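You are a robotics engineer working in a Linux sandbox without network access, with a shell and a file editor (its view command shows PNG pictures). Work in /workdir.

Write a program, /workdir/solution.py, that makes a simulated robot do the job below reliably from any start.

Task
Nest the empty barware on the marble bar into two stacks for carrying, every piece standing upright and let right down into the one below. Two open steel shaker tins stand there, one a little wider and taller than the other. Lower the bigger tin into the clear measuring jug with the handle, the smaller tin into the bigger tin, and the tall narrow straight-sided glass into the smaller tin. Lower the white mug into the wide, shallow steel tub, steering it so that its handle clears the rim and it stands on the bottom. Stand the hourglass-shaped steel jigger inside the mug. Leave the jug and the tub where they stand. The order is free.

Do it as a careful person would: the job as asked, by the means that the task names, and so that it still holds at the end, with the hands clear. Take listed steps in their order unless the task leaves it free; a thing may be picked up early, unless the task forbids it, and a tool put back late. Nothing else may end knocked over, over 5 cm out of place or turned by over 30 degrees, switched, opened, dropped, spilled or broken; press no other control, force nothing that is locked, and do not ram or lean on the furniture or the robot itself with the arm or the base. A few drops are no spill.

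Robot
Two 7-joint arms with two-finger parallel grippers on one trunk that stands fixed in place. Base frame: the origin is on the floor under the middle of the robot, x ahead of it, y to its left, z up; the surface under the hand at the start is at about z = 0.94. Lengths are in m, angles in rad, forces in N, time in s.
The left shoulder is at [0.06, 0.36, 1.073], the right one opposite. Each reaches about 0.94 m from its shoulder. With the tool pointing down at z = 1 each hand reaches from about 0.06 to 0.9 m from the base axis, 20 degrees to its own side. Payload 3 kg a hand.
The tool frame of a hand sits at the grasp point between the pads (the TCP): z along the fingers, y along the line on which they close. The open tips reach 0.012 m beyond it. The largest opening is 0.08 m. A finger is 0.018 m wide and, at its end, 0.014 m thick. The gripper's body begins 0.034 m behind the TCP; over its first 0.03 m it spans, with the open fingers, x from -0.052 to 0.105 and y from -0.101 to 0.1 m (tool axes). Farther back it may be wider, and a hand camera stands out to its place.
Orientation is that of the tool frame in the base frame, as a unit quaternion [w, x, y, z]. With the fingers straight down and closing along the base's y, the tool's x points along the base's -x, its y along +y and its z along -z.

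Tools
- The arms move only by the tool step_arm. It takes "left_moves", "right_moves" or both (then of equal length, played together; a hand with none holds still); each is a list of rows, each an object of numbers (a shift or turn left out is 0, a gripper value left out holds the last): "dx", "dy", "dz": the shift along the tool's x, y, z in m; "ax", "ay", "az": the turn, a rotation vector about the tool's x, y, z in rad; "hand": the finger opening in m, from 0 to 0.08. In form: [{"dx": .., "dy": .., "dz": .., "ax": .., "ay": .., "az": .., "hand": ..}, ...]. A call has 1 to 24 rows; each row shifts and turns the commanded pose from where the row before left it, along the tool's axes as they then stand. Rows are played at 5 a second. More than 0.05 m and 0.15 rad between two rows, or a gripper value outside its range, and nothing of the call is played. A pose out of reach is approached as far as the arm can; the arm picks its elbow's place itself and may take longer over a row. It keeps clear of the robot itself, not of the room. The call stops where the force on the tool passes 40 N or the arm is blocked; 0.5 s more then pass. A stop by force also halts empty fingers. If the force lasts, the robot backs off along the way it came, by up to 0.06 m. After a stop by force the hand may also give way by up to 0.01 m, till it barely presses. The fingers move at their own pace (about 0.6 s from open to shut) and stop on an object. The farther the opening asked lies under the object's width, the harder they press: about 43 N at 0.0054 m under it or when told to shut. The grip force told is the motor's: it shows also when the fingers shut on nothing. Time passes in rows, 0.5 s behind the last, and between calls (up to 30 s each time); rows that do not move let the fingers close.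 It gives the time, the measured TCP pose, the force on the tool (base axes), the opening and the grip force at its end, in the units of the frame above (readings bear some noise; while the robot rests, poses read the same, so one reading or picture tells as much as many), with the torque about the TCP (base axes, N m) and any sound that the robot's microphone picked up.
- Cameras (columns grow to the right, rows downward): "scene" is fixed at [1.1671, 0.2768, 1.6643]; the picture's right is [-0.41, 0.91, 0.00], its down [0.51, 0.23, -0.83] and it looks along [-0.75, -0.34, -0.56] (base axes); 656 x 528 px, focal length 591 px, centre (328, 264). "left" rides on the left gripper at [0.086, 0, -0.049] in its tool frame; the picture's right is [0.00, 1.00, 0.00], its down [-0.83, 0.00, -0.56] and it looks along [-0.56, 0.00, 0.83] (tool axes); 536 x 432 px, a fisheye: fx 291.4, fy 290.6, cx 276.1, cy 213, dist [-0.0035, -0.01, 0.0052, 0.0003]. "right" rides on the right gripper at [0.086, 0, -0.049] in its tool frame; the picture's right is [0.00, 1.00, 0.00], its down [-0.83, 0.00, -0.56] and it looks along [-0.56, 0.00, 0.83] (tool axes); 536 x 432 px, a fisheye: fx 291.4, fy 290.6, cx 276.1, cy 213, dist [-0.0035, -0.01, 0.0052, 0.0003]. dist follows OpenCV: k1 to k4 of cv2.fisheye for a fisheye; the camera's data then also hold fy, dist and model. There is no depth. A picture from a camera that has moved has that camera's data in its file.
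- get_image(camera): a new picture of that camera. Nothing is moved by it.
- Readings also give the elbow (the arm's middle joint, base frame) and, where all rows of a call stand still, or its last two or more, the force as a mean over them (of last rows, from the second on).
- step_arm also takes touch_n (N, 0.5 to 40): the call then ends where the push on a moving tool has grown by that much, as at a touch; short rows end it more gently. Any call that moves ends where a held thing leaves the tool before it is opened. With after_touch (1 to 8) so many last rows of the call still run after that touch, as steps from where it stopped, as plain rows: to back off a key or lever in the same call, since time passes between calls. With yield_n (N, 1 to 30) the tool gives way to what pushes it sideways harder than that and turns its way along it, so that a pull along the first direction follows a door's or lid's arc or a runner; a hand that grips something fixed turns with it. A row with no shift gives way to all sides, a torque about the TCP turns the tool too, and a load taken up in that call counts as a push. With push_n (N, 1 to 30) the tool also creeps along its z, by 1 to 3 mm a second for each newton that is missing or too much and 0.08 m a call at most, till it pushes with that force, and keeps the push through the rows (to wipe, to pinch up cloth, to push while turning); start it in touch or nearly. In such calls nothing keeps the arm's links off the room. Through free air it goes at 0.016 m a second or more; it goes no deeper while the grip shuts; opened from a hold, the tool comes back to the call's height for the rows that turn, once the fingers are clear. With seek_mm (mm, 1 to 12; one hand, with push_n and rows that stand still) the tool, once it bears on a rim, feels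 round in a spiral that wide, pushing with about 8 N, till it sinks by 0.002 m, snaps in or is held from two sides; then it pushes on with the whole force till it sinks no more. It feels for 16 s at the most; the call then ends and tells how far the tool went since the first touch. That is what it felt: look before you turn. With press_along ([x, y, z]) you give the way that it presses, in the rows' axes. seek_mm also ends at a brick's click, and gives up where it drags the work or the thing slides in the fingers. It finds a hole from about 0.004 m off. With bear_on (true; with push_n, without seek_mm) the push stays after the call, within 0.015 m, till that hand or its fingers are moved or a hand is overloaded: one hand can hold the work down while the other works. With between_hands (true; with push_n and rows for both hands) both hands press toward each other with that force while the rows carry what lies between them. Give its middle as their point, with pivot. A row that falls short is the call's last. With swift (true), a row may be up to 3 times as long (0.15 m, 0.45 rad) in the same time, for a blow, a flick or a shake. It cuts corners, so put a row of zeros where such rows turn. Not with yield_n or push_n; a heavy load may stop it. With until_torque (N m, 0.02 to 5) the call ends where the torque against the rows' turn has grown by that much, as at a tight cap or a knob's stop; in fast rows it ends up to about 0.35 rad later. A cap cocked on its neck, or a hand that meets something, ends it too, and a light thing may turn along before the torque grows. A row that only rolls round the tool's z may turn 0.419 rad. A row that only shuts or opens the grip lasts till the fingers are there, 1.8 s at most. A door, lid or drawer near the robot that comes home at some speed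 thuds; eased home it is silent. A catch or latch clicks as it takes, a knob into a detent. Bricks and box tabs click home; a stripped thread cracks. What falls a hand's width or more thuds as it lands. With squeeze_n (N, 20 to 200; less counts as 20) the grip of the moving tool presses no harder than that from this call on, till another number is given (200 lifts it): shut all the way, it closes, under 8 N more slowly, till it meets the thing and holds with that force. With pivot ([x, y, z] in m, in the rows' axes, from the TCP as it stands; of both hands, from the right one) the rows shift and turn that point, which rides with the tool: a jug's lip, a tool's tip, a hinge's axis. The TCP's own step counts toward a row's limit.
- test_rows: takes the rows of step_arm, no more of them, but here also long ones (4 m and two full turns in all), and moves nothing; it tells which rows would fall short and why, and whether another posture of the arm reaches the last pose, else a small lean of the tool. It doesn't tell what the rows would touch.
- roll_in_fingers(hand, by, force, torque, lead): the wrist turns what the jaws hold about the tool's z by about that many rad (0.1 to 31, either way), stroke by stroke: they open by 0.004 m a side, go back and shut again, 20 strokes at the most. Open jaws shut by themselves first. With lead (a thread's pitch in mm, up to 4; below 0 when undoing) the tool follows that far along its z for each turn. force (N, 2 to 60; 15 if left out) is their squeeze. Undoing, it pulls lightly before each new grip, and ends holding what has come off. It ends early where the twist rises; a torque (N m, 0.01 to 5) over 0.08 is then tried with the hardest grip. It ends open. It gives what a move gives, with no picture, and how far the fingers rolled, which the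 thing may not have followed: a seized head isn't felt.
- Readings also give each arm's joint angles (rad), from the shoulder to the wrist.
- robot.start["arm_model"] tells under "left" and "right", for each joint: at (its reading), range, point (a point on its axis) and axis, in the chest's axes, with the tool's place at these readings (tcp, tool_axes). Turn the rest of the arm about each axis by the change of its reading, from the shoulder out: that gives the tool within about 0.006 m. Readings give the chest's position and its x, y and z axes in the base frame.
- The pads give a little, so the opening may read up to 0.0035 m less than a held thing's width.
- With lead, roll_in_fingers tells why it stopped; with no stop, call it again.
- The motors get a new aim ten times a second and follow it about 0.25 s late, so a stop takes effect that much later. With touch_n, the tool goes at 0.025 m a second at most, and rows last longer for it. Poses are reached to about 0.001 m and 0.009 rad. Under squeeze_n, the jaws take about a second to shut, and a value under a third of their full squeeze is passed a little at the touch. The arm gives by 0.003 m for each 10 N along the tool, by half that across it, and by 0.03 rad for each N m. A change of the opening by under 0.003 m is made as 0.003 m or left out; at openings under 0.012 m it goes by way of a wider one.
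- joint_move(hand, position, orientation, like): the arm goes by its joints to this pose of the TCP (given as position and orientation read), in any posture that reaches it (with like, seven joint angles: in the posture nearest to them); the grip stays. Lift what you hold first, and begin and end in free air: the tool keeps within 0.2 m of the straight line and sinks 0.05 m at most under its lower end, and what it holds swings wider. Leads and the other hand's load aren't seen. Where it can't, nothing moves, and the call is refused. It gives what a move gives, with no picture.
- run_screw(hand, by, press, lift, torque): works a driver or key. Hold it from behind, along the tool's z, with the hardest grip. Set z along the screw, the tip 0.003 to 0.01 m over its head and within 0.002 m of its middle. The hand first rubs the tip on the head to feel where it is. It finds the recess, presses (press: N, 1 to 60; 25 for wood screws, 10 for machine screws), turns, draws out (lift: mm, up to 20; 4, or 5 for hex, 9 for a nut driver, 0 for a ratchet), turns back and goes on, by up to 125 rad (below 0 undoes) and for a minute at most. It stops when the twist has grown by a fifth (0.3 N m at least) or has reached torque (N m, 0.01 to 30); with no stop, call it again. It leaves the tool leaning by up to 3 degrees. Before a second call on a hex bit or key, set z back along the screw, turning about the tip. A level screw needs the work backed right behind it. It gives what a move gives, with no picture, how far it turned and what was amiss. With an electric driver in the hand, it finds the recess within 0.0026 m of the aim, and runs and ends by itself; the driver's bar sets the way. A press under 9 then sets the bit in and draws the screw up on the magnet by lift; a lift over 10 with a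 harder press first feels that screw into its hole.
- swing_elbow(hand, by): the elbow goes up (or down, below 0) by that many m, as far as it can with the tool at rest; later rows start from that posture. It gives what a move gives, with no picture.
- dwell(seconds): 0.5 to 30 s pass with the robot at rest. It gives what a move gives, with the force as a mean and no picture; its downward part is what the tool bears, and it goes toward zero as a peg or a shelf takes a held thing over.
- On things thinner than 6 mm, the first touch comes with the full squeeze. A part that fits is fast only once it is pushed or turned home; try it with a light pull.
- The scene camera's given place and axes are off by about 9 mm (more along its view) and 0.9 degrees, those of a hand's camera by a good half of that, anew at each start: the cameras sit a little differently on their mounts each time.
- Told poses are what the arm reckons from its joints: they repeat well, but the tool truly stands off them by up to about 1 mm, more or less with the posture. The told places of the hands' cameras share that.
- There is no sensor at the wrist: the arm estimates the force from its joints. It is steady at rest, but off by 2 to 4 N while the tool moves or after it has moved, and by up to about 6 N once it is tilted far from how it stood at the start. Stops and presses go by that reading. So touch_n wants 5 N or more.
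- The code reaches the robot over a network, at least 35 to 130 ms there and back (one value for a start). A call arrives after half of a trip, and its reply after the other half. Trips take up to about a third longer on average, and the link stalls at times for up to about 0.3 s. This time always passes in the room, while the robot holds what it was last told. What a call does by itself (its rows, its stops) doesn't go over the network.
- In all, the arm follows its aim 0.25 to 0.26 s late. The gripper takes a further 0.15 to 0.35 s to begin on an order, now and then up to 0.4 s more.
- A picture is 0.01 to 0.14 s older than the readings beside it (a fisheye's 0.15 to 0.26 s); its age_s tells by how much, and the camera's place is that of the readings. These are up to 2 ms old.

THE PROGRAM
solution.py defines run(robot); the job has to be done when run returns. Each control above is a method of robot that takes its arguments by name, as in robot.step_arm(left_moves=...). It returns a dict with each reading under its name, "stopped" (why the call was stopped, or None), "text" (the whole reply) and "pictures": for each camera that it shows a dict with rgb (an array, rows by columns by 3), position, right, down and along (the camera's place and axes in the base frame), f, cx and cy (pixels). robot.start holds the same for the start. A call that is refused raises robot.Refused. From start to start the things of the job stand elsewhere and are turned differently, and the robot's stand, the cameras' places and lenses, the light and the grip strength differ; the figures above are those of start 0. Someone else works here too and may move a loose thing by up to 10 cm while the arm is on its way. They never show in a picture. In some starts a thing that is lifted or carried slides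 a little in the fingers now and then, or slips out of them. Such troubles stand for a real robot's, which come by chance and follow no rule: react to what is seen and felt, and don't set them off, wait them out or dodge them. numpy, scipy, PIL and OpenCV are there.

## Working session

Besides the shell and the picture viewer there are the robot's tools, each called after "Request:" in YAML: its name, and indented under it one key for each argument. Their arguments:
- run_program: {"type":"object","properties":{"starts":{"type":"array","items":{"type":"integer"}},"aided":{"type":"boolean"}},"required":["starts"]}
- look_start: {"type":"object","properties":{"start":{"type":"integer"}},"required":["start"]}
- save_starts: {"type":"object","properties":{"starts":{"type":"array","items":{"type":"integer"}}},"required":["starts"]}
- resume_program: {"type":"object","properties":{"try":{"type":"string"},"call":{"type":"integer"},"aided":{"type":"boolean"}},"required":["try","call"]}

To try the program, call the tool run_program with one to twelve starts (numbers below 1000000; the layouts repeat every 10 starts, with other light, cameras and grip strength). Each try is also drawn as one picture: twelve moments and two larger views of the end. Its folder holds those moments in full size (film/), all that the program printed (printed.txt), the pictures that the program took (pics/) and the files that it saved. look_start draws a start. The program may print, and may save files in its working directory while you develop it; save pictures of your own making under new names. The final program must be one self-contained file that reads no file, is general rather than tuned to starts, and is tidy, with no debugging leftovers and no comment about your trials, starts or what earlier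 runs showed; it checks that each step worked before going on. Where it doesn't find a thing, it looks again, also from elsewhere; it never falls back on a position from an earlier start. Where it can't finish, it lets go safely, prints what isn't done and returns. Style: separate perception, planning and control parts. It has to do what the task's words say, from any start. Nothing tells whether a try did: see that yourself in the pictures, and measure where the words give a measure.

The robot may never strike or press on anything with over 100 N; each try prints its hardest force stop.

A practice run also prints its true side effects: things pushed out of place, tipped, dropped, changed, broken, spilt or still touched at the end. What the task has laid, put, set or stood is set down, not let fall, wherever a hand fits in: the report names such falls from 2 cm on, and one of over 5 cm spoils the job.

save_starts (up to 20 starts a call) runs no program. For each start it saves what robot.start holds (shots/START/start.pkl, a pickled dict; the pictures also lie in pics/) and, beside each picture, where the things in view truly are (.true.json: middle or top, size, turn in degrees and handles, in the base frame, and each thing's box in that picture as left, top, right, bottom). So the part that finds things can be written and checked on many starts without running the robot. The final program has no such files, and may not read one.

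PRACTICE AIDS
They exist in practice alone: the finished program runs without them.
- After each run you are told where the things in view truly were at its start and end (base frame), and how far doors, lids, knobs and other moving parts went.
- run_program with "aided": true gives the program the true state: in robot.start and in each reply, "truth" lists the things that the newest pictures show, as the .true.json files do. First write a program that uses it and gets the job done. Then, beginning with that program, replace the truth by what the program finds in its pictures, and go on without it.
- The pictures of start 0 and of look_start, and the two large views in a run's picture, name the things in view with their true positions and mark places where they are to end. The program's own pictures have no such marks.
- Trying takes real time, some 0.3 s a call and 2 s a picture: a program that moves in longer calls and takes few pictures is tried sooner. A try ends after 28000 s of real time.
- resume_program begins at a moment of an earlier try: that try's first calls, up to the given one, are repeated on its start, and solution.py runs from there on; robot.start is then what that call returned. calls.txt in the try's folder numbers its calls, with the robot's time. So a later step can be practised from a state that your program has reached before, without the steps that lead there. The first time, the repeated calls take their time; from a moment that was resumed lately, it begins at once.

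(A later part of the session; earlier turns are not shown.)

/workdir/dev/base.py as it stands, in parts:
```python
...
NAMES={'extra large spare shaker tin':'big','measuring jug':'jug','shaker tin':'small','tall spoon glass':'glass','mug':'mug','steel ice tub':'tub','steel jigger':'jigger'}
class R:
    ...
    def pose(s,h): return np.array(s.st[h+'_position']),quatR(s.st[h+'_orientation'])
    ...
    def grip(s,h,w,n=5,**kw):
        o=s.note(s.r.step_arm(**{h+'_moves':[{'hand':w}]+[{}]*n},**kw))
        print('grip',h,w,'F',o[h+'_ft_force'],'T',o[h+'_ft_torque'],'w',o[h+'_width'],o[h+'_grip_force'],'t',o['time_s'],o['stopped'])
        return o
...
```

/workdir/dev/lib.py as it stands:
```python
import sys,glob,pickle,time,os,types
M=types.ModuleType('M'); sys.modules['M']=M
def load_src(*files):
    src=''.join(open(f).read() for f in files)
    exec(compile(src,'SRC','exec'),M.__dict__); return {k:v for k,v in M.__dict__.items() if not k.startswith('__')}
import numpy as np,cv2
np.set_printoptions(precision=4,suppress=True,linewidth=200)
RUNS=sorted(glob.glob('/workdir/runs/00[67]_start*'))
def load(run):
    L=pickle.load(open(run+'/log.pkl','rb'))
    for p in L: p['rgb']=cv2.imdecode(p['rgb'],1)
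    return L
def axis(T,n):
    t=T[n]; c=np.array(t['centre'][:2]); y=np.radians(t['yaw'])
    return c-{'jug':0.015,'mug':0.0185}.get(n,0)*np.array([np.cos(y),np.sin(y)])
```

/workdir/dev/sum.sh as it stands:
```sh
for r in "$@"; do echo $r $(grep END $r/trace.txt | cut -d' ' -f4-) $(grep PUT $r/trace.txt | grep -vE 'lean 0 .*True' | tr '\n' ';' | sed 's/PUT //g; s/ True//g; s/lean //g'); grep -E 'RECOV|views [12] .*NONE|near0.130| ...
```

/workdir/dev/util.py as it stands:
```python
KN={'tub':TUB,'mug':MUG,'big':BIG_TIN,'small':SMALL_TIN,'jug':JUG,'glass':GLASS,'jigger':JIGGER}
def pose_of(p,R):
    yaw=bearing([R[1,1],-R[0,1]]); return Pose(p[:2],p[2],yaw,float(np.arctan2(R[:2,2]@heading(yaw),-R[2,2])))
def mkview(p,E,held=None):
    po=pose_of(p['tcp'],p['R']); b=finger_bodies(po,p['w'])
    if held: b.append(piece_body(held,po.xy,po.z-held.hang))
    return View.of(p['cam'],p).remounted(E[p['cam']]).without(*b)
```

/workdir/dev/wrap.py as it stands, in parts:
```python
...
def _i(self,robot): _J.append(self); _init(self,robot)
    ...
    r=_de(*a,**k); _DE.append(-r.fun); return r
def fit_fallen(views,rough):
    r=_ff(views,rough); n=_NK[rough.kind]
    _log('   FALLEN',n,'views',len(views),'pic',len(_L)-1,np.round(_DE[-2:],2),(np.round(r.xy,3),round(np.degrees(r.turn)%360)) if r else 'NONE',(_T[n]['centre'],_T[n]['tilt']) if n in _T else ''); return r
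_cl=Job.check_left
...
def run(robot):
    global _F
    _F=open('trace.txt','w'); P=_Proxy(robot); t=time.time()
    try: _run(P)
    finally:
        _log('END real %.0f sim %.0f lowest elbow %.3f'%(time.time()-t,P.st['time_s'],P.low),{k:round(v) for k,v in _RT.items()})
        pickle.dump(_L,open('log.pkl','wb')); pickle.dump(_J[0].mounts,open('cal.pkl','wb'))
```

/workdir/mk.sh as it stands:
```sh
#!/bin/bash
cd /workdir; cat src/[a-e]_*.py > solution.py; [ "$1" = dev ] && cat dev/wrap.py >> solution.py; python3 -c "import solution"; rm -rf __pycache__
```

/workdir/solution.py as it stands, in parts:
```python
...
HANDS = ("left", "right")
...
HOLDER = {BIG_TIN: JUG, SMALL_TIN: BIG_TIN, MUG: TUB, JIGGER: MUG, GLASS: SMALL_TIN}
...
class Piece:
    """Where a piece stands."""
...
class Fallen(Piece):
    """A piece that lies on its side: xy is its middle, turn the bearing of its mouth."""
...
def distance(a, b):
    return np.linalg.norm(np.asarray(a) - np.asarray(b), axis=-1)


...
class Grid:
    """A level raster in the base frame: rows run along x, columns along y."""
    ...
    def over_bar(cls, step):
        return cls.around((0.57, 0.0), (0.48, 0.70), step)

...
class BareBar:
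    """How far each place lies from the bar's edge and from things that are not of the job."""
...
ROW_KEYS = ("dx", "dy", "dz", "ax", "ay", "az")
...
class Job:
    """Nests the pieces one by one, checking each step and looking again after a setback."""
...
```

Request:
run_program:
  starts: [65,66]
  aided: true

```text
start 65: the program crashed; ended at 267 s after 171 calls; force stops 0; side effects: jigger tipped; spoon glass tipped; picture: runs/018_start65/film.png
truly, at the start (base frame, m): extra large spare shaker tin middle [0.339, 0.169, 0.997], turned 157.0 degrees; measuring jug middle [0.401, -0.134, 1.012], turned -26.0 degrees; shaker tin middle [0.653, -0.02, 0.99], turned 86.0 degrees; tall spoon glass middle [0.388, 0.304, 1.015], turned -108.0 degrees; mug middle [0.424, -0.309, 0.987], turned 129.0 degrees; steel ice tub middle [0.675, -0.326, 0.976], turned 173.0 degrees; steel jigger middle [0.677, -0.133, 0.992], turned -84.0 degrees; bar spoon middle [0.565, 0.368, 0.945], turned -86.0 degrees
truly, at the end (base frame, m): extra large spare shaker tin middle [0.388, -0.126, 1.001], turned 130.0 degrees; measuring jug middle [0.401, -0.134, 1.012], turned -26.0 degrees; shaker tin middle [0.388, -0.127, 0.999], turned 93.0 degrees; tall spoon glass middle [0.509, 0.268, 0.972], turned 36.0 degrees; mug middle [0.675, -0.328, 0.991], turned 126.0 degrees; steel ice tub middle [0.675, -0.326, 0.976], turned 173.0 degrees; steel jigger middle [0.639, -0.062, 0.962], turned -169.0 degrees; coaster middle [0.44, -0.68, 0.943], turned -78.0 degrees; kitchen scale tare button middle [0.394, 0.865, 0.959], slid to -0.0 (shut 0.0, open 0.002)
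truly, parts that move: white flip lid turns from 0 (shut) to 165 (open) degrees: -0 at the start, -0 to -0 on the way, -0 at the end; kitchen scale tare button slides from 0 (shut) to 2 (open) mm: -0 at the start, -0 to -0 on the way, -0 at the end
Traceback (most recent call last):
  File "solution.py", line 1353, in run
    try: _run(P)
         ~~~~^^^
  File "solution.py", line 1268, in run
    stage()
    ~~~~~^^
  File "solution.py", line 1384, in _work
    _w(self)
    ~~^^^^^^
  File "solution.py", line 1029, in work
    self.survey()
    ~~~~~~~~~~~^^
  File "solution.py", line 1074, in survey
    self.pieces = take_stock(views, nested)
                  ~~~~~~~~~~^^^^^^^^^^^^^^^
  File "solution.py", line 578, in take_stock
    or find_fallen(views, kind, pieces) or find_on_bar(views, kind, pieces, FAINT_SCORE))
       ~~~~~~~~~~~^^^^^^^^^^^^^^^^^^^^^
  File "solution.py", line 569, in find_fallen
    return fit_fallen(views, guess.moved((*xy, 0.0)), guess.moved((*xy, np.pi)))
TypeError: fit_fallen() takes 2 positional arguments but 3 were given

start 66: the program crashed; ended at 268 s after 167 calls; force stops 0; side effects: jigger tipped; spoon glass tipped; bar spoon tipped; bar spoon was pushed out of place; picture: runs/018_start66/film.png
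truly, at the start (base frame, m): extra large spare shaker tin middle [0.386, 0.397, 0.997], turned -121.0 degrees; measuring jug middle [0.306, 0.099, 1.012], turned 135.0 degrees; shaker tin middle [0.578, 0.243, 0.99], turned -107.0 degrees; tall spoon glass middle [0.401, 0.277, 1.015], turned -105.0 degrees; mug middle [0.284, -0.224, 0.987], turned -82.0 degrees; steel ice tub middle [0.642, -0.154, 0.976], turned 162.0 degrees; steel jigger middle [0.599, 0.036, 0.992], turned 175.0 degrees; bar spoon middle [0.515, 0.518, 0.945], turned -86.0 degrees
truly, at the end (base frame, m): extra large spare shaker tin middle [0.317, 0.088, 1.001], turned -98.0 degrees; measuring jug middle [0.306, 0.099, 1.012], turned 135.0 degrees; shaker tin middle [0.316, 0.088, 0.999], turned -132.0 degrees; tall spoon glass middle [0.424, 0.335, 0.972], turned 12.0 degrees; mug middle [0.641, -0.152, 0.991], turned -97.0 degrees; steel ice tub middle [0.642, -0.154, 0.976], turned 162.0 degrees; steel jigger middle [0.615, 0.159, 0.962], turned 136.0 degrees; coaster middle [0.39, -0.53, 0.943], turned -78.0 degrees; bar spoon middle [0.511, 0.517, 0.943], turned -81.0 degrees
truly, parts that move: white flip lid turns from 0 (shut) to 165 (open) degrees: -0 at the start, -0 to -0 on the way, -0 at the end; coaster drawer slides from 0 (shut) to 330 (open) mm: 0 at the start, 0 to 0 on the way, 0 at the end
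Traceback (most recent call last):
  File "solution.py", line 1353, in run
    try: _run(P)
         ~~~~^^^
  File "solution.py", line 1268, in run
    stage()
    ~~~~~^^
  File "solution.py", line 1384, in _work
    _w(self)
    ~~^^^^^^
  File "solution.py", line 1029, in work
    self.survey()
    ~~~~~~~~~~~^^
  File "solution.py", line 1074, in survey
    self.pieces = take_stock(views, nested)
                  ~~~~~~~~~~^^^^^^^^^^^^^^^
  File "solution.py", line 578, in take_stock
    or find_fallen(views, kind, pieces) or find_on_bar(views, kind, pieces, FAINT_SCORE))
       ~~~~~~~~~~~^^^^^^^^^^^^^^^^^^^^^
  File "solution.py", line 569, in find_fallen
    return fit_fallen(views, guess.moved((*xy, 0.0)), guess.moved((*xy, np.pi)))
TypeError: fit_fallen() takes 2 positional arguments but 3 were given
```

```bash
cd /workdir; bash dev/sum.sh $(ls -d runs/* | tail -2) | sed 's/array//; s/; the commanded.*//'
```

```text
runs/018_start65 sim 267 lowest elbow 1.288 {'step_arm': 641, 'dwell': 121, 'get_image': 157, 'test_rows': 51}
runs/018_start66 sim 268 lowest elbow 1.295 {'step_arm': 635, 'dwell': 114, 'get_image': 162, 'test_rows': 50}
SETBACK stopped in row 20 (right hand): the held thing left the tool
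```

```bash
cd /workdir && rm -rf runs/018_*; sed -i 's/def fit_fallen(views,rough):/def fit_fallen(views,rough,*a):/; s/r=_ff(views,rough);/r=_ff(views,rough,*a);/; s/np.round(_DE\[-2:\],2)/np.round(_DE[-1-len(a):],2)/' dev/wrap.py; ./mk.sh dev; cat dev/topple.py >> solution.py
cat > dev/mock.py <<'E'
"""Kinematic stand-in with stubbed perception and injected faults: finds crashes and endless loops."""
from lib import *
import io,contextlib,traceback,json
from base import NAMES
globals().update(load_src(*sorted(glob.glob('../src/[a-e]_*.py')),'util.py'))
S=pickle.load(open('stock.pkl','rb'))
class Refused(Exception): pass
class Bot:
    Refused=Refused
    def __init__(s,n,rng,p):
        s.start=pickle.load(open(f'../shots/{n}/start.pkl','rb')); s.r=dict(s.start); s.rng=rng; s.p=p; s.n=0; T={}
        for f in glob.glob(f'../shots/{n}/**/*.true.json',recursive=True):
            j=json.load(open(f)); T.update({NAMES[t['name']]:t for t in (j['things'] if isinstance(j,dict) else j) if t['name'] in NAMES})
        s.W={KN[m]:Piece(KN[m],axis(T,m),turn=np.radians(T[m]['yaw']) if KN[m].handle else None) for m in KN}
    def bad(s,k=1): return s.rng.random()<s.p*k
    def out(s,**k): s.n+=1; assert s.n<20000; return {**s.r,'stopped':None,**k}
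    def step_arm(s,touch_n=None,**mv):
        if s.bad(0.1): raise Refused('x')
        for name,rows in mv.items():
            h=name[:-6]; assert 1<=len(rows)<=24; p=np.array(s.r[h+'_position']); R=Rotation.from_quat(np.roll(s.r[h+'_orientation'],-1)); stop=s.n>40 and s.bad(0.5)
            for r in rows[:len(rows)//2 if stop else None]:
                json.dumps(r); v=np.array([r.get(k,0) for k in ROW_KEYS]); assert np.linalg.norm(v[:3])<=0.05 and np.linalg.norm(v[3:])<=0.15,v
                p=p+R.apply(v[:3]); R=R*Rotation.from_rotvec(v[3:])
                if 'hand' in r:
                    w=r['hand']; near=[q for q in J[0].pieces.values() if q.kind in HOLDER and not q.nested and distance(q.xy,p[:2])<(0.08 if isinstance(q,Fallen) else 0.01) and p[2]<q.top+0.003]
                    if near and w==(0.08 if near[0].kind.from_inside else 0) and not s.bad(2): w=near[0].kind.held_opening-0.004*s.bad(3)
                    s.r[h+'_width']=w
            s.r[h+'_position']=list(p); s.r[h+'_orientation']=list(np.roll(R.as_quat(),1))
            if J[0].grip and J[0].load.profile and s.rng.random()<0.12:
                s.W[J[0].load]=Fallen(J[0].load,J[0].grip.pose.xy+s.rng.normal(0,0.04,2),turn=s.rng.uniform(0,6.28)); s.r[h+'_width']=0; return s.out(stopped='left')
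            if stop: return s.out(stopped='force')
        return s.out()
    def test_rows(s,**mv):
        assert all(len(r)<=24 for r in mv.values()); return s.out(text='no' if s.bad(4) else 'every row is in reach')
    def joint_move(s,hand,position,orientation,like):
        json.dumps([position,orientation,like]); s.r[hand+'_position']=position; s.r[hand+'_orientation']=orientation; return s.out()
    def dwell(s,seconds): return s.out()
    def get_image(s,camera): return s.out()
J=[0]; _i=Job.__init__
def init(self,r): J[0]=self; _i(self,r)
Job.__init__=init
_c=Job.check_left
def cl(self,hand,piece,span): B.W[piece.kind]=piece; _c(self,hand,piece,span)
Job.check_left=cl
def bare(self,v,p): self.grid=Grid.over_bar(0.004); self.clearance=S['62'][1]; self.far_edge=1.03
BareBar.__init__=bare; M.calibrate=lambda v:dict.fromkeys(HANDS,np.zeros(6)); M.with_handle=lambda v,p:p
M.take_stock=lambda v,*n:{k:p for k,p in B.W.items() if not B.bad()}
def near(v,p,pcs=None,span=0.02,expected=0):
    w=B.W[p.kind]; return w if type(w)==type(p) and distance(w.xy,p.xy)<span and not B.bad(2) else None
M.find_near=M.fit_fallen=near
for p in map(float,sys.argv[2:]):
    C=Counter()
    for i in range(int(sys.argv[1])):
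        B=Bot(i%10,np.random.default_rng(i),p); o=io.StringIO()
        try:
            with contextlib.redirect_stdout(o): run(B)
            t=o.getvalue(); C['ok' if 'Both' in t else 'cannot' if 'Cannot' in t else 'undone']+=1; C['held']+=J[0].grip is not None
        except Exception: C['crash']+=1; print(i,''.join(traceback.format_exc().splitlines(True)[-6:]))
    print(p,dict(C),flush=True)
E
cd dev; time timeout 500 python3 mock.py 10 0 0.02
```

```text
0.0 {'ok': 10, 'held': 0}
0.02 {'cannot': 4, 'held': 0, 'ok': 5, 'undone': 1}
real	0m41.545s
user	0m40.486s
sys	0m1.048s
```

Request:
run_program:
  starts: [60,61,64,65,66,67,68,69]
  aided: true

```text
start 60: the program ran to its end; ended at 697 s after 408 calls; force stops 0; side effects: none; picture: runs/019_start60/film.png
truly, at the start (base frame, m): extra large spare shaker tin middle [0.418, 0.056, 0.997], turned 61.0 degrees; measuring jug middle [0.378, -0.126, 1.012], turned -173.0 degrees; shaker tin middle [0.735, -0.045, 0.99], turned -38.0 degrees; tall spoon glass middle [0.363, 0.288, 1.015], turned 15.0 degrees; mug middle [0.416, -0.284, 0.987], turned 54.0 degrees; steel ice tub middle [0.638, -0.282, 0.976], turned 166.0 degrees; steel jigger middle [0.658, 0.1, 0.992], turned -35.0 degrees
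truly, at the end (base frame, m): extra large spare shaker tin middle [0.395, -0.134, 1.001], turned 52.0 degrees; measuring jug middle [0.383, -0.137, 1.012], turned -174.0 degrees; shaker tin middle [0.396, -0.133, 0.999], turned -29.0 degrees; tall spoon glass middle [0.395, -0.133, 1.043], turned 51.0 degrees; mug middle [0.637, -0.286, 0.991], turned 52.0 degrees; steel ice tub middle [0.638, -0.282, 0.976], turned 166.0 degrees; steel jigger middle [0.626, -0.3, 1.003], turned -179.0 degrees; coaster middle [0.44, -0.58, 0.943], turned -78.0 degrees
truly, parts that move: white flip lid turns from 0 (shut) to 165 (open) degrees: -0 at the start, -0 to -0 on the way, -0 at the end; linen drawer slides from 0 (shut) to 330 (open) mm: 0 at the start, 0 to 0 on the way, 0 at the end
jigger: stopped in row 9 (right hand): the held thing left the tool; the commanded pose is now the measured one; looking again
tall glass: stopped in row 4 (left hand): the held thing left the tool; the commanded pose is now the measured one; looking again
Both stacks are nested.

start 61: the program ran to its end; ended at 643 s after 381 calls; force stops 0; side effects: none; picture: runs/019_start61/film.png
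truly, at the start (base frame, m): extra large spare shaker tin middle [0.232, 0.043, 0.997], turned 122.0 degrees; measuring jug middle [0.435, -0.072, 1.012], turned -101.0 degrees; shaker tin middle [0.617, 0.177, 0.99], turned -84.0 degrees; tall spoon glass middle [0.408, 0.422, 1.015], turned -160.0 degrees; mug middle [0.244, -0.377, 0.987], turned 35.0 degrees; steel ice tub middle [0.634, -0.158, 0.976], turned 148.0 degrees; steel jigger middle [0.513, 0.135, 0.992], turned -139.0 degrees
truly, at the end (base frame, m): extra large spare shaker tin middle [0.437, -0.056, 1.001], turned 114.0 degrees; measuring jug middle [0.435, -0.072, 1.012], turned -101.0 degrees; shaker tin middle [0.437, -0.057, 0.999], turned -126.0 degrees; tall spoon glass middle [0.437, -0.056, 1.043], turned -75.0 degrees; mug middle [0.633, -0.159, 0.991], turned 63.0 degrees; steel ice tub middle [0.634, -0.158, 0.976], turned 148.0 degrees; steel jigger middle [0.624, -0.175, 1.003], turned 150.0 degrees; coaster middle [0.39, -0.53, 0.943], turned -78.0 degrees; bar spoon middle [0.514, 0.518, 0.945], turned -86.0 degrees
truly, parts that move: white flip lid turns from 0 (shut) to 165 (open) degrees: -0 at the start, -0 to -0 on the way, -0 at the end; coaster drawer slides from 0 (shut) to 330 (open) mm: 0 at the start, 0 to 0 on the way, 0 at the end
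jigger: the jigger is not seen as it was let go; looking again
Both stacks are nested.

start 64: the program crashed; ended at 262 s after 166 calls; force stops 0; side effects: jigger tipped; spoon glass tipped; picture: runs/019_start64/film.png
truly, at the start (base frame, m): extra large spare shaker tin middle [0.309, 0.047, 0.997], turned -24.0 degrees; measuring jug middle [0.406, -0.193, 1.012], turned -96.0 degrees; shaker tin middle [0.685, -0.108, 0.99], turned 97.0 degrees; tall spoon glass middle [0.266, 0.211, 1.015], turned -148.0 degrees; mug middle [0.242, -0.288, 0.987], turned 19.0 degrees; steel ice tub middle [0.593, -0.278, 0.976], turned 1.0 degrees; steel jigger middle [0.577, -0.139, 0.992], turned -75.0 degrees; steel ice tongs middle [0.56, -0.522, 0.951], turned -82.0 degrees
truly, at the end (base frame, m): extra large spare shaker tin middle [0.409, -0.178, 1.001], turned -55.0 degrees; measuring jug middle [0.406, -0.193, 1.012], turned -96.0 degrees; shaker tin middle [0.408, -0.177, 0.999], turned 102.0 degrees; tall spoon glass middle [0.382, 0.362, 0.972], turned -36.0 degrees; mug middle [0.59, -0.278, 0.991], turned 2.0 degrees; steel ice tub middle [0.593, -0.278, 0.976], turned 1.0 degrees; steel jigger middle [0.647, -0.186, 0.962], turned -122.0 degrees; coaster middle [0.39, -0.53, 0.943], turned -78.0 degrees; bar spoon middle [0.514, 0.518, 0.945], turned -86.0 degrees; steel ice tongs middle [0.56, -0.522, 0.951], turned -82.0 degrees
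truly, parts that move: white flip lid turns from 0 (shut) to 165 (open) degrees: -0 at the start, -0 to -0 on the way, -0 at the end; coaster drawer slides from 0 (shut) to 330 (open) mm: 0 at the start, 0 to 0 on the way, 0 at the end
Traceback (most recent call last):
  File "solution.py", line 1353, in run
    try: _run(P)
         ~~~~^^^
  File "solution.py", line 1268, in run
    stage()
    ~~~~~^^
  File "solution.py", line 1384, in _work
    _w(self)
    ~~^^^^^^
  File "solution.py", line 1029, in work
    self.survey()
    ~~~~~~~~~~~^^
  File "solution.py", line 1074, in survey
    self.pieces = take_stock(views, nested)
                  ~~~~~~~~~~^^^^^^^^^^^^^^^
  File "solution.py", line 578, in take_stock
    or find_fallen(views, kind, pieces) or find_on_bar(views, kind, pieces, FAINT_SCORE))
                                           ~~~~~~~~~~~^^^^^^^^^^^^^^^^^^^^^^^^^^^^^^^^^^
TypeError: find_on_bar() takes 3 positional arguments but 4 were given

start 65: the program ran to its end; ended at 476 s after 284 calls; force stops 0; side effects: none; picture: runs/019_start65/film.png
truly, at the start (base frame, m): extra large spare shaker tin middle [0.339, 0.169, 0.997], turned 157.0 degrees; measuring jug middle [0.401, -0.134, 1.012], turned -26.0 degrees; shaker tin middle [0.653, -0.02, 0.99], turned 86.0 degrees; tall spoon glass middle [0.388, 0.304, 1.015], turned -108.0 degrees; mug middle [0.424, -0.309, 0.987], turned 129.0 degrees; steel ice tub middle [0.675, -0.326, 0.976], turned 173.0 degrees; steel jigger middle [0.677, -0.133, 0.992], turned -84.0 degrees; bar spoon middle [0.565, 0.368, 0.945], turned -86.0 degrees
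truly, at the end (base frame, m): extra large spare shaker tin middle [0.388, -0.129, 1.001], turned 130.0 degrees; measuring jug middle [0.401, -0.134, 1.012], turned -26.0 degrees; shaker tin middle [0.388, -0.128, 0.999], turned 92.0 degrees; tall spoon glass middle [0.388, -0.129, 1.043], turned -171.0 degrees; mug middle [0.675, -0.327, 0.991], turned 127.0 degrees; steel ice tub middle [0.675, -0.326, 0.976], turned 173.0 degrees; steel jigger middle [0.685, -0.341, 1.003], turned 127.0 degrees; coaster middle [0.44, -0.68, 0.943], turned -78.0 degrees
truly, parts that move: white flip lid turns from 0 (shut) to 165 (open) degrees: -0 at the start, -0 to -0 on the way, -0 at the end; kitchen scale tare button slides from 0 (shut) to 2 (open) mm: -0 at the start, -0 to -0 on the way, -0 at the end
Both stacks are nested.

start 66: the program ran to its end; ended at 742 s after 449 calls; force stops 0; side effects: bar spoon tipped; bar spoon was pushed out of place; picture: runs/019_start66/film.png
truly, at the start (base frame, m): extra large spare shaker tin middle [0.386, 0.397, 0.997], turned -121.0 degrees; measuring jug middle [0.306, 0.099, 1.012], turned 135.0 degrees; shaker tin middle [0.578, 0.243, 0.99], turned -107.0 degrees; tall spoon glass middle [0.401, 0.277, 1.015], turned -105.0 degrees; mug middle [0.284, -0.224, 0.987], turned -82.0 degrees; steel ice tub middle [0.642, -0.154, 0.976], turned 162.0 degrees; steel jigger middle [0.599, 0.036, 0.992], turned 175.0 degrees; bar spoon middle [0.515, 0.518, 0.945], turned -86.0 degrees
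truly, at the end (base frame, m): extra large spare shaker tin middle [0.314, 0.089, 1.001], turned 170.0 degrees; measuring jug middle [0.306, 0.099, 1.012], turned 135.0 degrees; shaker tin middle [0.314, 0.089, 0.999], turned -141.0 degrees; tall spoon glass middle [0.314, 0.09, 1.043], turned -63.0 degrees; mug middle [0.641, -0.153, 0.991], turned -97.0 degrees; steel ice tub middle [0.642, -0.154, 0.976], turned 162.0 degrees; steel jigger middle [0.643, -0.136, 1.003], turned -108.0 degrees; coaster middle [0.39, -0.53, 0.943], turned -78.0 degrees; bar spoon middle [0.508, 0.517, 0.943], turned -83.0 degrees
truly, parts that move: white flip lid turns from 0 (shut) to 165 (open) degrees: -0 at the start, -0 to -0 on the way, -0 at the end; coaster drawer slides from 0 (shut) to 330 (open) mm: 0 at the start, 0 to 0 on the way, 0 at the end
jigger: the jigger is not seen as it was let go; looking again
tall glass: stopped in row 6 (left hand): the held thing left the tool; the commanded pose is now the measured one; looking again
tall glass: stopped in row 4 (left hand): the held thing left the tool; the commanded pose is now the measured one; looking again
Both stacks are nested.

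start 67: the program crashed; ended at 196 s after 112 calls; force stops 0; side effects: jigger is still touched; picture: runs/019_start67/film.png
truly, at the start (base frame, m): extra large spare shaker tin middle [0.384, 0.38, 0.997], turned -103.0 degrees; measuring jug middle [0.463, -0.002, 1.012], turned 146.0 degrees; shaker tin middle [0.649, 0.074, 0.99], turned -2.0 degrees; tall spoon glass middle [0.365, 0.169, 1.015], turned -20.0 degrees; mug middle [0.395, -0.33, 0.987], turned 58.0 degrees; steel ice tub middle [0.78, -0.179, 0.976], turned 29.0 degrees; steel jigger middle [0.63, -0.055, 0.992], turned 78.0 degrees
truly, at the end (base frame, m): extra large spare shaker tin middle [0.475, -0.01, 1.001], turned -149.0 degrees; measuring jug middle [0.463, -0.002, 1.012], turned 146.0 degrees; shaker tin middle [0.474, -0.01, 0.999], turned -21.0 degrees; tall spoon glass middle [0.365, 0.169, 1.015], turned -20.0 degrees; mug middle [0.78, -0.182, 0.991], turned 70.0 degrees; steel ice tub middle [0.78, -0.179, 0.976], turned 29.0 degrees; steel jigger middle [0.63, -0.055, 0.992], turned 78.0 degrees; steel ice tongs middle [0.66, -0.4, 0.951], turned -82.0 degrees; lemon juice bottle middle [0.968, 0.008, 1.025], turned -90.0 degrees; steel screw cap middle [0.968, 0.008, 1.104], turned -90.0 degrees; grenadine bottle middle [0.984, -0.047, 1.03], turned -65.0 degrees; white flip lid middle [0.983, -0.047, 1.123], turned to -0.0 degrees (shut 0.0, open 165.0); small white bowl middle [0.972, -0.157, 0.957], turned -90.0 degrees; gin bottle middle [0.977, 0.103, 1.087], turned -88.0 degrees; steel pourer middle [0.977, 0.103, 1.257], turned -88.0 degrees
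truly, parts that move: white flip lid turns from 0 (shut) to 165 (open) degrees: -0 at the start, -0 to -0 on the way, -0 at the end
Traceback (most recent call last):
  File "solution.py", line 1353, in run
    try: _run(P)
         ~~~~^^^
  File "solution.py", line 1268, in run
    stage()
    ~~~~~^^
  File "solution.py", line 1377, in _work
    try: self.nest(k) if k.from_inside else _topple(self,k,rng); break
                                            ~~~~~~~^^^^^^^^^^^^
  File "solution.py", line 1369, in _topple
    A.follow({h:path+[p]},STEADY); A.set_fingers(h,0.08); self.grip=None
                ^^^^
UnboundLocalError: cannot access local variable 'path' where it is not associated with a value

start 68: the program ran to its end; ended at 453 s after 268 calls; force stops 0; side effects: none; picture: runs/019_start68/film.png
truly, at the start (base frame, m): extra large spare shaker tin middle [0.467, 0.323, 0.997], turned -26.0 degrees; measuring jug middle [0.377, -0.092, 1.012], turned 81.0 degrees; shaker tin middle [0.648, 0.223, 0.99], turned 61.0 degrees; tall spoon glass middle [0.343, 0.341, 1.015], turned -145.0 degrees; mug middle [0.431, -0.372, 0.987], turned 124.0 degrees; steel ice tub middle [0.628, -0.13, 0.976], turned 50.0 degrees; steel jigger middle [0.787, 0.103, 0.992], turned -150.0 degrees; bar spoon middle [0.614, 0.518, 0.945], turned -86.0 degrees
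truly, at the end (base frame, m): extra large spare shaker tin middle [0.376, -0.104, 1.001], turned -32.0 degrees; measuring jug middle [0.377, -0.092, 1.012], turned 81.0 degrees; shaker tin middle [0.375, -0.103, 0.999], turned 18.0 degrees; tall spoon glass middle [0.374, -0.103, 1.043], turned 82.0 degrees; mug middle [0.628, -0.132, 0.991], turned 150.0 degrees; steel ice tub middle [0.628, -0.13, 0.976], turned 50.0 degrees; steel jigger middle [0.643, -0.139, 1.003], turned -91.0 degrees; coaster middle [0.49, -0.53, 0.943], turned -78.0 degrees
truly, parts that move: white flip lid turns from 0 (shut) to 165 (open) degrees: -0 at the start, -0 to -0 on the way, -0 at the end
Both stacks are nested.

start 69: the program ran to its end; ended at 510 s after 287 calls; force stops 0; side effects: none; picture: runs/019_start69/film.png
truly, at the start (base frame, m): extra large spare shaker tin middle [0.484, 0.147, 0.997], turned 109.0 degrees; measuring jug middle [0.424, -0.214, 1.012], turned 64.0 degrees; shaker tin middle [0.66, -0.182, 0.99], turned 88.0 degrees; tall spoon glass middle [0.579, 0.361, 1.015], turned 68.0 degrees; mug middle [0.422, -0.415, 0.987], turned -130.0 degrees; steel ice tub middle [0.836, -0.419, 0.976], turned -37.0 degrees; steel jigger middle [0.786, 0.019, 0.992], turned 160.0 degrees
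truly, at the end (base frame, m): extra large spare shaker tin middle [0.418, -0.228, 1.001], turned 79.0 degrees; measuring jug middle [0.424, -0.214, 1.012], turned 64.0 degrees; shaker tin middle [0.418, -0.227, 0.999], turned 92.0 degrees; tall spoon glass middle [0.418, -0.227, 1.043], turned -143.0 degrees; mug middle [0.839, -0.418, 0.991], turned -144.0 degrees; steel ice tub middle [0.836, -0.419, 0.976], turned -37.0 degrees; steel jigger middle [0.852, -0.407, 1.003], turned 148.0 degrees; coaster middle [0.54, -0.58, 0.943], turned -78.0 degrees
truly, parts that move: white flip lid turns from 0 (shut) to 165 (open) degrees: -0 at the start, -0 to -0 on the way, -0 at the end
Both stacks are nested.
```

```bash
cd /workdir; bash dev/sum.sh $(ls -d runs/* | tail -8) | sed 's/array//; s/; the commanded.*//; s/{.step_arm.*}//'
```

```text
runs/019_start60 sim 697 lowest elbow 1.137  big right -10 yaw 43 -> 35;
   SEE near0.030 big views 1 pic 18 score 0.06/0.18 [0.4163 0.061 ] NONE err 76.2
SETBACK the bigger tin is not seen where it was
RECOVER the bigger tin is not seen where it was
   SEE near0.130 big views 2 pic 20 score 0.67/0.24 [ 0.4394 -0.0124] ok err 1.4
   FALLEN glass views 18 pic 72 [0.63 0.73] (([0.342, 0.179]), 214) ([0.341, 0.18, 0.972], 89)
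   FALLEN jigger views 18 pic 72 [0.87 0.9 ] (([0.567, 0.102]), 190) ([0.566, 0.102, 0.962], 89)
   FALLEN jigger views 2 pic 74 [0.78] (([0.518, 0.   ]), 130) ([0.517, 0.002, 0.962], 89)
LEFT jigger left Fallen [0.517 0.002] yaw -230 lean 0 ([0.517, 0.002, 0.962], 89)
RECOVER stopped in row 9 (right hand): the held thing left the tool
   FALLEN jigger views 2 pic 76 [0.51] NONE ([0.544, -0.021, 0.962], 89)
   FALLEN glass views 18 pic 94 [0.63 0.79] (([0.342, 0.18 ]), 214) ([0.341, 0.18, 0.972], 89)
   FALLEN jigger views 18 pic 94 [0.77 0.74] (([ 0.545, -0.023]), 131) ([0.544, -0.021, 0.962], 89)
   FALLEN jigger views 2 pic 96 [0.82] (([0.506, 0.035]), 132) ([0.504, 0.035, 0.962], 89)
LEFT jigger left Fallen [0.495 0.027] yaw -229 lean -0 ([0.504, 0.035, 0.962], 89)
LEFT jigger right Piece [ 0.543 -0.03 ] yaw 131 lean 48 ([0.556, -0.016, 0.992], 0)
LEFT glass left Piece [0.432 0.24 ] yaw -146 lean 48 ([0.414, 0.224, 1.015], 0)
RECOVER stopped in row 4 (left hand): the held thing left the tool
   SEE near0.130 glass views 2 pic 107 score 0.72/0.18 [0.4174 0.2234] ok err 2.4
runs/019_start61 sim 643 lowest elbow 1.224  mug right -10 yaw -9 -> 20;
   SEE near0.030 big views 1 pic 18 score 0.06/0.15 [0.2353 0.0426] NONE err 57.8
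SETBACK the bigger tin is not seen where it was
RECOVER the bigger tin is not seen where it was
   SEE near0.130 big views 2 pic 20 score 0.67/0.29 [ 0.2665 -0.0061] ok err 1.7
   FALLEN glass views 18 pic 72 [0.57 0.65] (([0.287, 0.411]), 294) ([0.286, 0.41, 0.972], 89)
   FALLEN jigger views 18 pic 72 [0.83 0.91] (([0.429, 0.259]), 174) ([0.428, 0.254, 0.962], 89)
   FALLEN jigger views 2 pic 74 [0.55] NONE ([0.439, 0.135, 0.962], 89)
LEFT jigger left Fallen [0.429 0.159] yaw -156 lean 0 ([0.439, 0.135, 0.962], 89)
RECOVER the jigger is not seen as it was let go
   FALLEN jigger views 2 pic 76 [0.55] NONE ([0.439, 0.135, 0.962], 89)
   FALLEN glass views 18 pic 94 [0.58 0.71] (([0.287, 0.41 ]), 294) ([0.286, 0.41, 0.972], 89)
   FALLEN jigger views 18 pic 94 [0.84 0.91] (([0.44 , 0.136]), 200) ([0.439, 0.135, 0.962], 89)
LEFT jigger left Piece [0.51  0.161] yaw -160 lean 48 ([0.507, 0.166, 0.992], 0)
   FALLEN glass views 2 pic 102 [0.97] (([0.532, 0.16 ]), 296) ([0.532, 0.158, 0.972], 89)
LEFT glass right Fallen [0.537 0.16 ] yaw 114 lean 0 ([0.532, 0.158, 0.972], 89)
LEFT glass left Piece [0.493 0.259] yaw -66 lean 48 ([0.497, 0.241, 1.015], 0)
runs/019_start64 sim 262 lowest elbow 1.257  mug right -10 yaw 22 -> 9;
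SETBACK stopped in row 5 (right hand): the held thing left the tool
   FALLEN glass views 18 pic 50 [1.04 0.86] (([0.382, 0.363]), 54) ([0.382, 0.362, 0.972], 89)
   FALLEN jigger views 18 pic 50 [0.44 0.49] NONE ([0.647, -0.186, 0.962], 89)
runs/019_start65 sim 476 lowest elbow 1.233 
   FALLEN glass views 18 pic 51 [0.67 0.88] (([0.415, 0.202]), 302) ([0.415, 0.203, 0.972], 89)
   FALLEN jigger views 18 pic 51 [0.83 0.77] (([ 0.644, -0.063]), 103) ([0.643, -0.063, 0.962], 89)
   FALLEN jigger views 2 pic 53 [0.87] (([ 0.58 , -0.018]), 104) ([0.581, -0.016, 0.962], 89)
LEFT jigger left Fallen [ 0.594 -0.013] yaw -77 lean 0 ([0.581, -0.016, 0.962], 89)
LEFT jigger right Piece [ 0.61  -0.085] yaw 102 lean 48 ([0.598, -0.088, 0.992], 0)
   FALLEN glass views 2 pic 61 [1.06] (([0.511, 0.001]), 303) ([0.511, 0.002, 0.972], 89)
LEFT glass left Fallen [0.515 0.002] yaw -57 lean 0 ([0.511, 0.002, 0.972], 89)
LEFT glass left Piece [0.457 0.094] yaw -57 lean 60 ([0.457, 0.091, 1.015], 0)
runs/019_start66 sim 742 lowest elbow 1.234  glass left 10 yaw 8 -> -47;glass left 10 yaw 8 -> -47;
   SEE near0.030 big views 1 pic 18 score 0.07/0.15 [0.3901 0.403 ] NONE err 78.0
SETBACK the bigger tin is not seen where it was
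RECOVER the bigger tin is not seen where it was
   SEE near0.130 big views 2 pic 20 score 0.72/0.35 [0.4689 0.4078] ok err 1.2
   FALLEN glass views 18 pic 72 [0.64 0.8 ] (([0.43 , 0.342]), 281) ([0.429, 0.342, 0.972], 89)
   FALLEN jigger views 18 pic 72 [0.85 0.88] (([0.584, 0.117]), 327) ([0.584, 0.119, 0.962], 89)
   FALLEN jigger views 2 pic 74 [0.55] NONE ([0.511, 0.069, 0.962], 89)
LEFT jigger left Fallen [0.534 0.067] yaw -93 lean -0 ([0.511, 0.069, 0.962], 89)
RECOVER the jigger is not seen as it was let go
   FALLEN jigger views 2 pic 76 [0.51] NONE ([0.511, 0.069, 0.962], 89)
   FALLEN glass views 18 pic 94 [0.57 0.79] (([0.43 , 0.342]), 281) ([0.429, 0.342, 0.972], 89)
   FALLEN jigger views 18 pic 94 [0.76 0.81] (([0.511, 0.07 ]), 262) ([0.511, 0.069, 0.962], 89)
LEFT jigger left Piece [0.521 0.143] yaw -98 lean 60 ([0.515, 0.144, 0.992], 0)
LEFT glass left Piece [0.409 0.448] yaw -79 lean 60 ([0.412, 0.431, 1.015], 0)
RECOVER stopped in row 6 (left hand): the held thing left the tool
   SEE near0.130 glass views 2 pic 105 score 0.14/0.14 [0.3209 0.3815] NONE err 142.0
   FALLEN glass views 18 pic 123 [0.57 0.75] (([0.453, 0.327]), 290) ([0.452, 0.327, 0.972], 89)
LEFT glass left Piece [0.415 0.428] yaw -70 lean 48 ([0.421, 0.411, 1.015], 0)
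RECOVER stopped in row 4 (left hand): the held thing left the tool
   SEE near0.130 glass views 2 pic 128 score 0.68/0.15 [0.4233 0.4107] ok err 1.5
runs/019_start67 sim 196 lowest elbow 1.277 
runs/019_start68 sim 452 lowest elbow 1.270 
   FALLEN glass views 18 pic 51 [0.57 0.9 ] (([0.476, 0.237]), 304) ([0.474, 0.237, 0.972], 89)
   FALLEN jigger views 18 pic 51 [0.94 0.74] (([0.687, 0.052]), 142) ([0.686, 0.052, 0.962], 89)
   FALLEN jigger views 2 pic 53 [0.88] (([0.544, 0.097]), 263) ([0.542, 0.097, 0.962], 89)
LEFT jigger left Fallen [0.537 0.102] yaw 82 lean 0 ([0.542, 0.097, 0.962], 89)
LEFT jigger left Piece [0.548 0.175] yaw -98 lean 70 ([0.546, 0.172, 0.992], 0)
LEFT glass left Piece [0.415 0.326] yaw -56 lean 48 ([0.426, 0.316, 1.015], 0)
runs/019_start69 sim 510 lowest elbow 1.221  mug right 18 yaw 9 -> -4;jigger right 18 yaw 38 -> -3;
   FALLEN glass views 18 pic 51 [0.95 0.69] (([0.512, 0.392]), 19) ([0.512, 0.391, 0.972], 89)
   FALLEN jigger views 18 pic 51 [0.71 0.79] (([ 0.714, -0.043]), 235) ([0.712, -0.044, 0.962], 89)
   FALLEN jigger views 2 pic 53 [0.92] (([0.568, 0.005]), 241) ([0.563, 0.005, 0.962], 89)
LEFT jigger left Fallen [0.564 0.007] yaw -125 lean -0 ([0.563, 0.005, 0.962], 89)
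LEFT jigger left Piece [0.607 0.068] yaw -125 lean 70 ([0.605, 0.067, 0.992], 0)
   FALLEN glass views 2 pic 61 [1.02] (([0.515, 0.138]), 19) ([0.514, 0.137, 0.972], 89)
LEFT glass left Fallen [0.512 0.142] yaw -161 lean 0 ([0.514, 0.137, 0.972], 89)
LEFT glass left Piece [0.41  0.107] yaw 19 lean 48 ([0.417, 0.119, 1.015], 0)
```

```bash
cd /workdir && python3 - <<'E'
import pickle,glob,numpy as np
for r in sorted(glob.glob('runs/01[1579]_*')+glob.glob('runs/009_*')):
    L=pickle.load(open(r+'/log.pkl','rb'))
    for n in ('jug','tub'):
        last=None
        for i,p in enumerate(L):
            if n not in p['truth']: continue
            c=np.array(p['truth'][n]['centre'])
            if last is not None and np.linalg.norm(c-last)>0.0025: print(r,n,i,p['tag'],last,c)
            last=c
E
sed -n '/FALLEN jigger/,$p' runs/019_start60/trace.txt | grep -E 'handle|RECOV|LEFT' | grep -vE 'inspect|clear_for|lower 1 ' | sed 's/work.nest.//; s/stand_up.handle//' | cut -c1-170 | head -34
```

```text
runs/019_start60 jug 52 look [ 0.378 -0.126  1.012] [ 0.383 -0.137  1.012]
 362.3 l /set_fingers 5 [0.301, 0.618, 1.303] w 0.08 F [-0.3, 0.2, 1.2] elb 1.37 rt 10  
 367.7 l /travel 24 [0.5343, 0.179, 1.2262] w 0.08 F [1.8, 0.9, 0.7] elb 1.40 rt 25  
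 370.1 l /travel 9 [0.577, 0.1031, 1.023] w 0.08 F [-1.1, 1.7, 1.3] elb 1.37 rt 9  
 373.6 l /descend/lower 7 [0.5739, 0.103, 0.9675] w 0.08 F [-1.2, 0.4, 2.0] elb 1.36 rt 11  
 375.8 l /set_fingers 5 [0.574, 0.103, 0.9675] w 0.0224 F [-0.6, 0.2, 1.4] elb 1.36 rt 9  
 378.4 l  10 [0.5205, -0.0036, 0.9673] w 0.0222 F [-0.2, 1.0, 1.6] elb 1.36 rt 9  
 382.4 l /set_fingers 5 [0.5221, -0.0033, 0.9672] w 0.0796 F [-0.8, 0.1, 1.8] elb 1.36 rt 8  
LEFT jigger left Fallen [0.517 0.002] yaw -230 lean 0 ([0.517, 0.002, 0.962], 89)
 396.1 r /set_fingers 5 [0.2998, -0.6214, 1.2991] w 0.08 F [1.5, -0.7, 1.1] elb 1.36 rt 10  
 405.4 r /travel 24 [0.4852, 0.0399, 1.2095] w 0.08 F [-0.4, -2.8, 1.6] elb 1.37 rt 23  
 407.0 r /travel 5 [0.4846, 0.0397, 1.0199] w 0.08 F [0.3, -1.6, 2.7] elb 1.36 rt 6  
 410.5 r /descend/lower 7 [0.485, 0.0411, 0.9654] w 0.08 F [1.6, -1.8, 0.7] elb 1.34 rt 11  
 412.6 r /set_fingers 5 [0.485, 0.0408, 0.9661] w 0.0443 F [1.0, -2.0, 0.8] elb 1.34 rt 7  
 414.9 r  13 [0.5265, -0.01, 1.0421] w 0.0 F [1.4, -0.5, 1.3] elb 1.37 rt 11  stopped in row 9 (right hand): the held thing left the tool; the commanded pose is now the m
 417.1 r /set_fingers 5 [0.5268, -0.0103, 1.0419] w 0.08 F [0.9, -1.2, 1.6] elb 1.37 rt 10  
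RECOVER stopped in row 9 (right hand): the held thing left the tool; the commanded pose is now the measured one
 499.9 l /set_fingers 5 [0.3014, 0.6181, 1.298] w 0.0796 F [0.8, 0.1, 0.9] elb 1.34 rt 11  
 505.3 l /travel 24 [0.4645, 0.1938, 1.2433] w 0.0796 F [-0.8, -0.1, 1.7] elb 1.37 rt 22  
 509.3 l /travel 17 [0.55, -0.0297, 1.0239] w 0.0796 F [-1.1, -0.2, 0.2] elb 1.31 rt 15  
 512.9 l /descend/lower 7 [0.5491, -0.0281, 0.9676] w 0.0796 F [0.3, -0.3, 1.4] elb 1.29 rt 12  
 515.0 l /set_fingers 5 [0.5491, -0.0282, 0.9678] w 0.0232 F [0.5, -0.6, 1.8] elb 1.29 rt 7  
 517.6 l  10 [0.4982, 0.0212, 0.9676] w 0.023 F [-0.3, -0.1, 1.9] elb 1.32 rt 9  
 521.6 l /set_fingers 5 [0.4996, 0.0219, 0.9678] w 0.0796 F [0.0, 0.1, 2.0] elb 1.32 rt 7  
LEFT jigger left Fallen [0.495 0.027] yaw -229 lean -0 ([0.504, 0.035, 0.962], 89)
 535.3 r /set_fingers 5 [0.3004, -0.622, 1.2997] w 0.08 F [1.8, -1.4, 1.2] elb 1.38 rt 7  
 544.4 r /travel 24 [0.4635, 0.0652, 1.21] w 0.08 F [-0.5, -3.4, 2.0] elb 1.37 rt 16  
 546.1 r /travel 5 [0.4629, 0.0642, 1.0198] w 0.08 F [2.2, -2.7, 2.4] elb 1.34 rt 7  
 549.6 r /descend/lower 7 [0.4612, 0.0642, 0.9658] w 0.08 F [-0.4, -3.2, 3.4] elb 1.33 rt 11  
 551.7 r /set_fingers 5 [0.4614, 0.0645, 0.9661] w 0.0439 F [-0.4, -3.4, 3.0] elb 1.33 rt 7  
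 554.9 r  13 [0.5459, -0.0326, 1.0456] w 0.0435 F [2.6, 0.3, 0.6] elb 1.33 rt 11  
 558.6 r /set_fingers 5 [0.5458, -0.0331, 1.0453] w 0.0796 F [3.3, 1.2, -0.1] elb 1.33 rt 5  
LEFT jigger right Piece [ 0.543 -0.03 ] yaw 131 lean 48 ([0.556, -0.016, 0.992], 0)
 604.0 l /set_fingers 5 [0.2974, 0.6189, 1.3008] w 0.0796 F [-0.1, 0.0, 1.4] elb 1.29 rt 5  
 609.3 l /travel 24 [0.2868, 0.1809, 1.2182] w 0.0796 F [-0.3, -0.5, 3.7] elb 1.33 rt 11  
```

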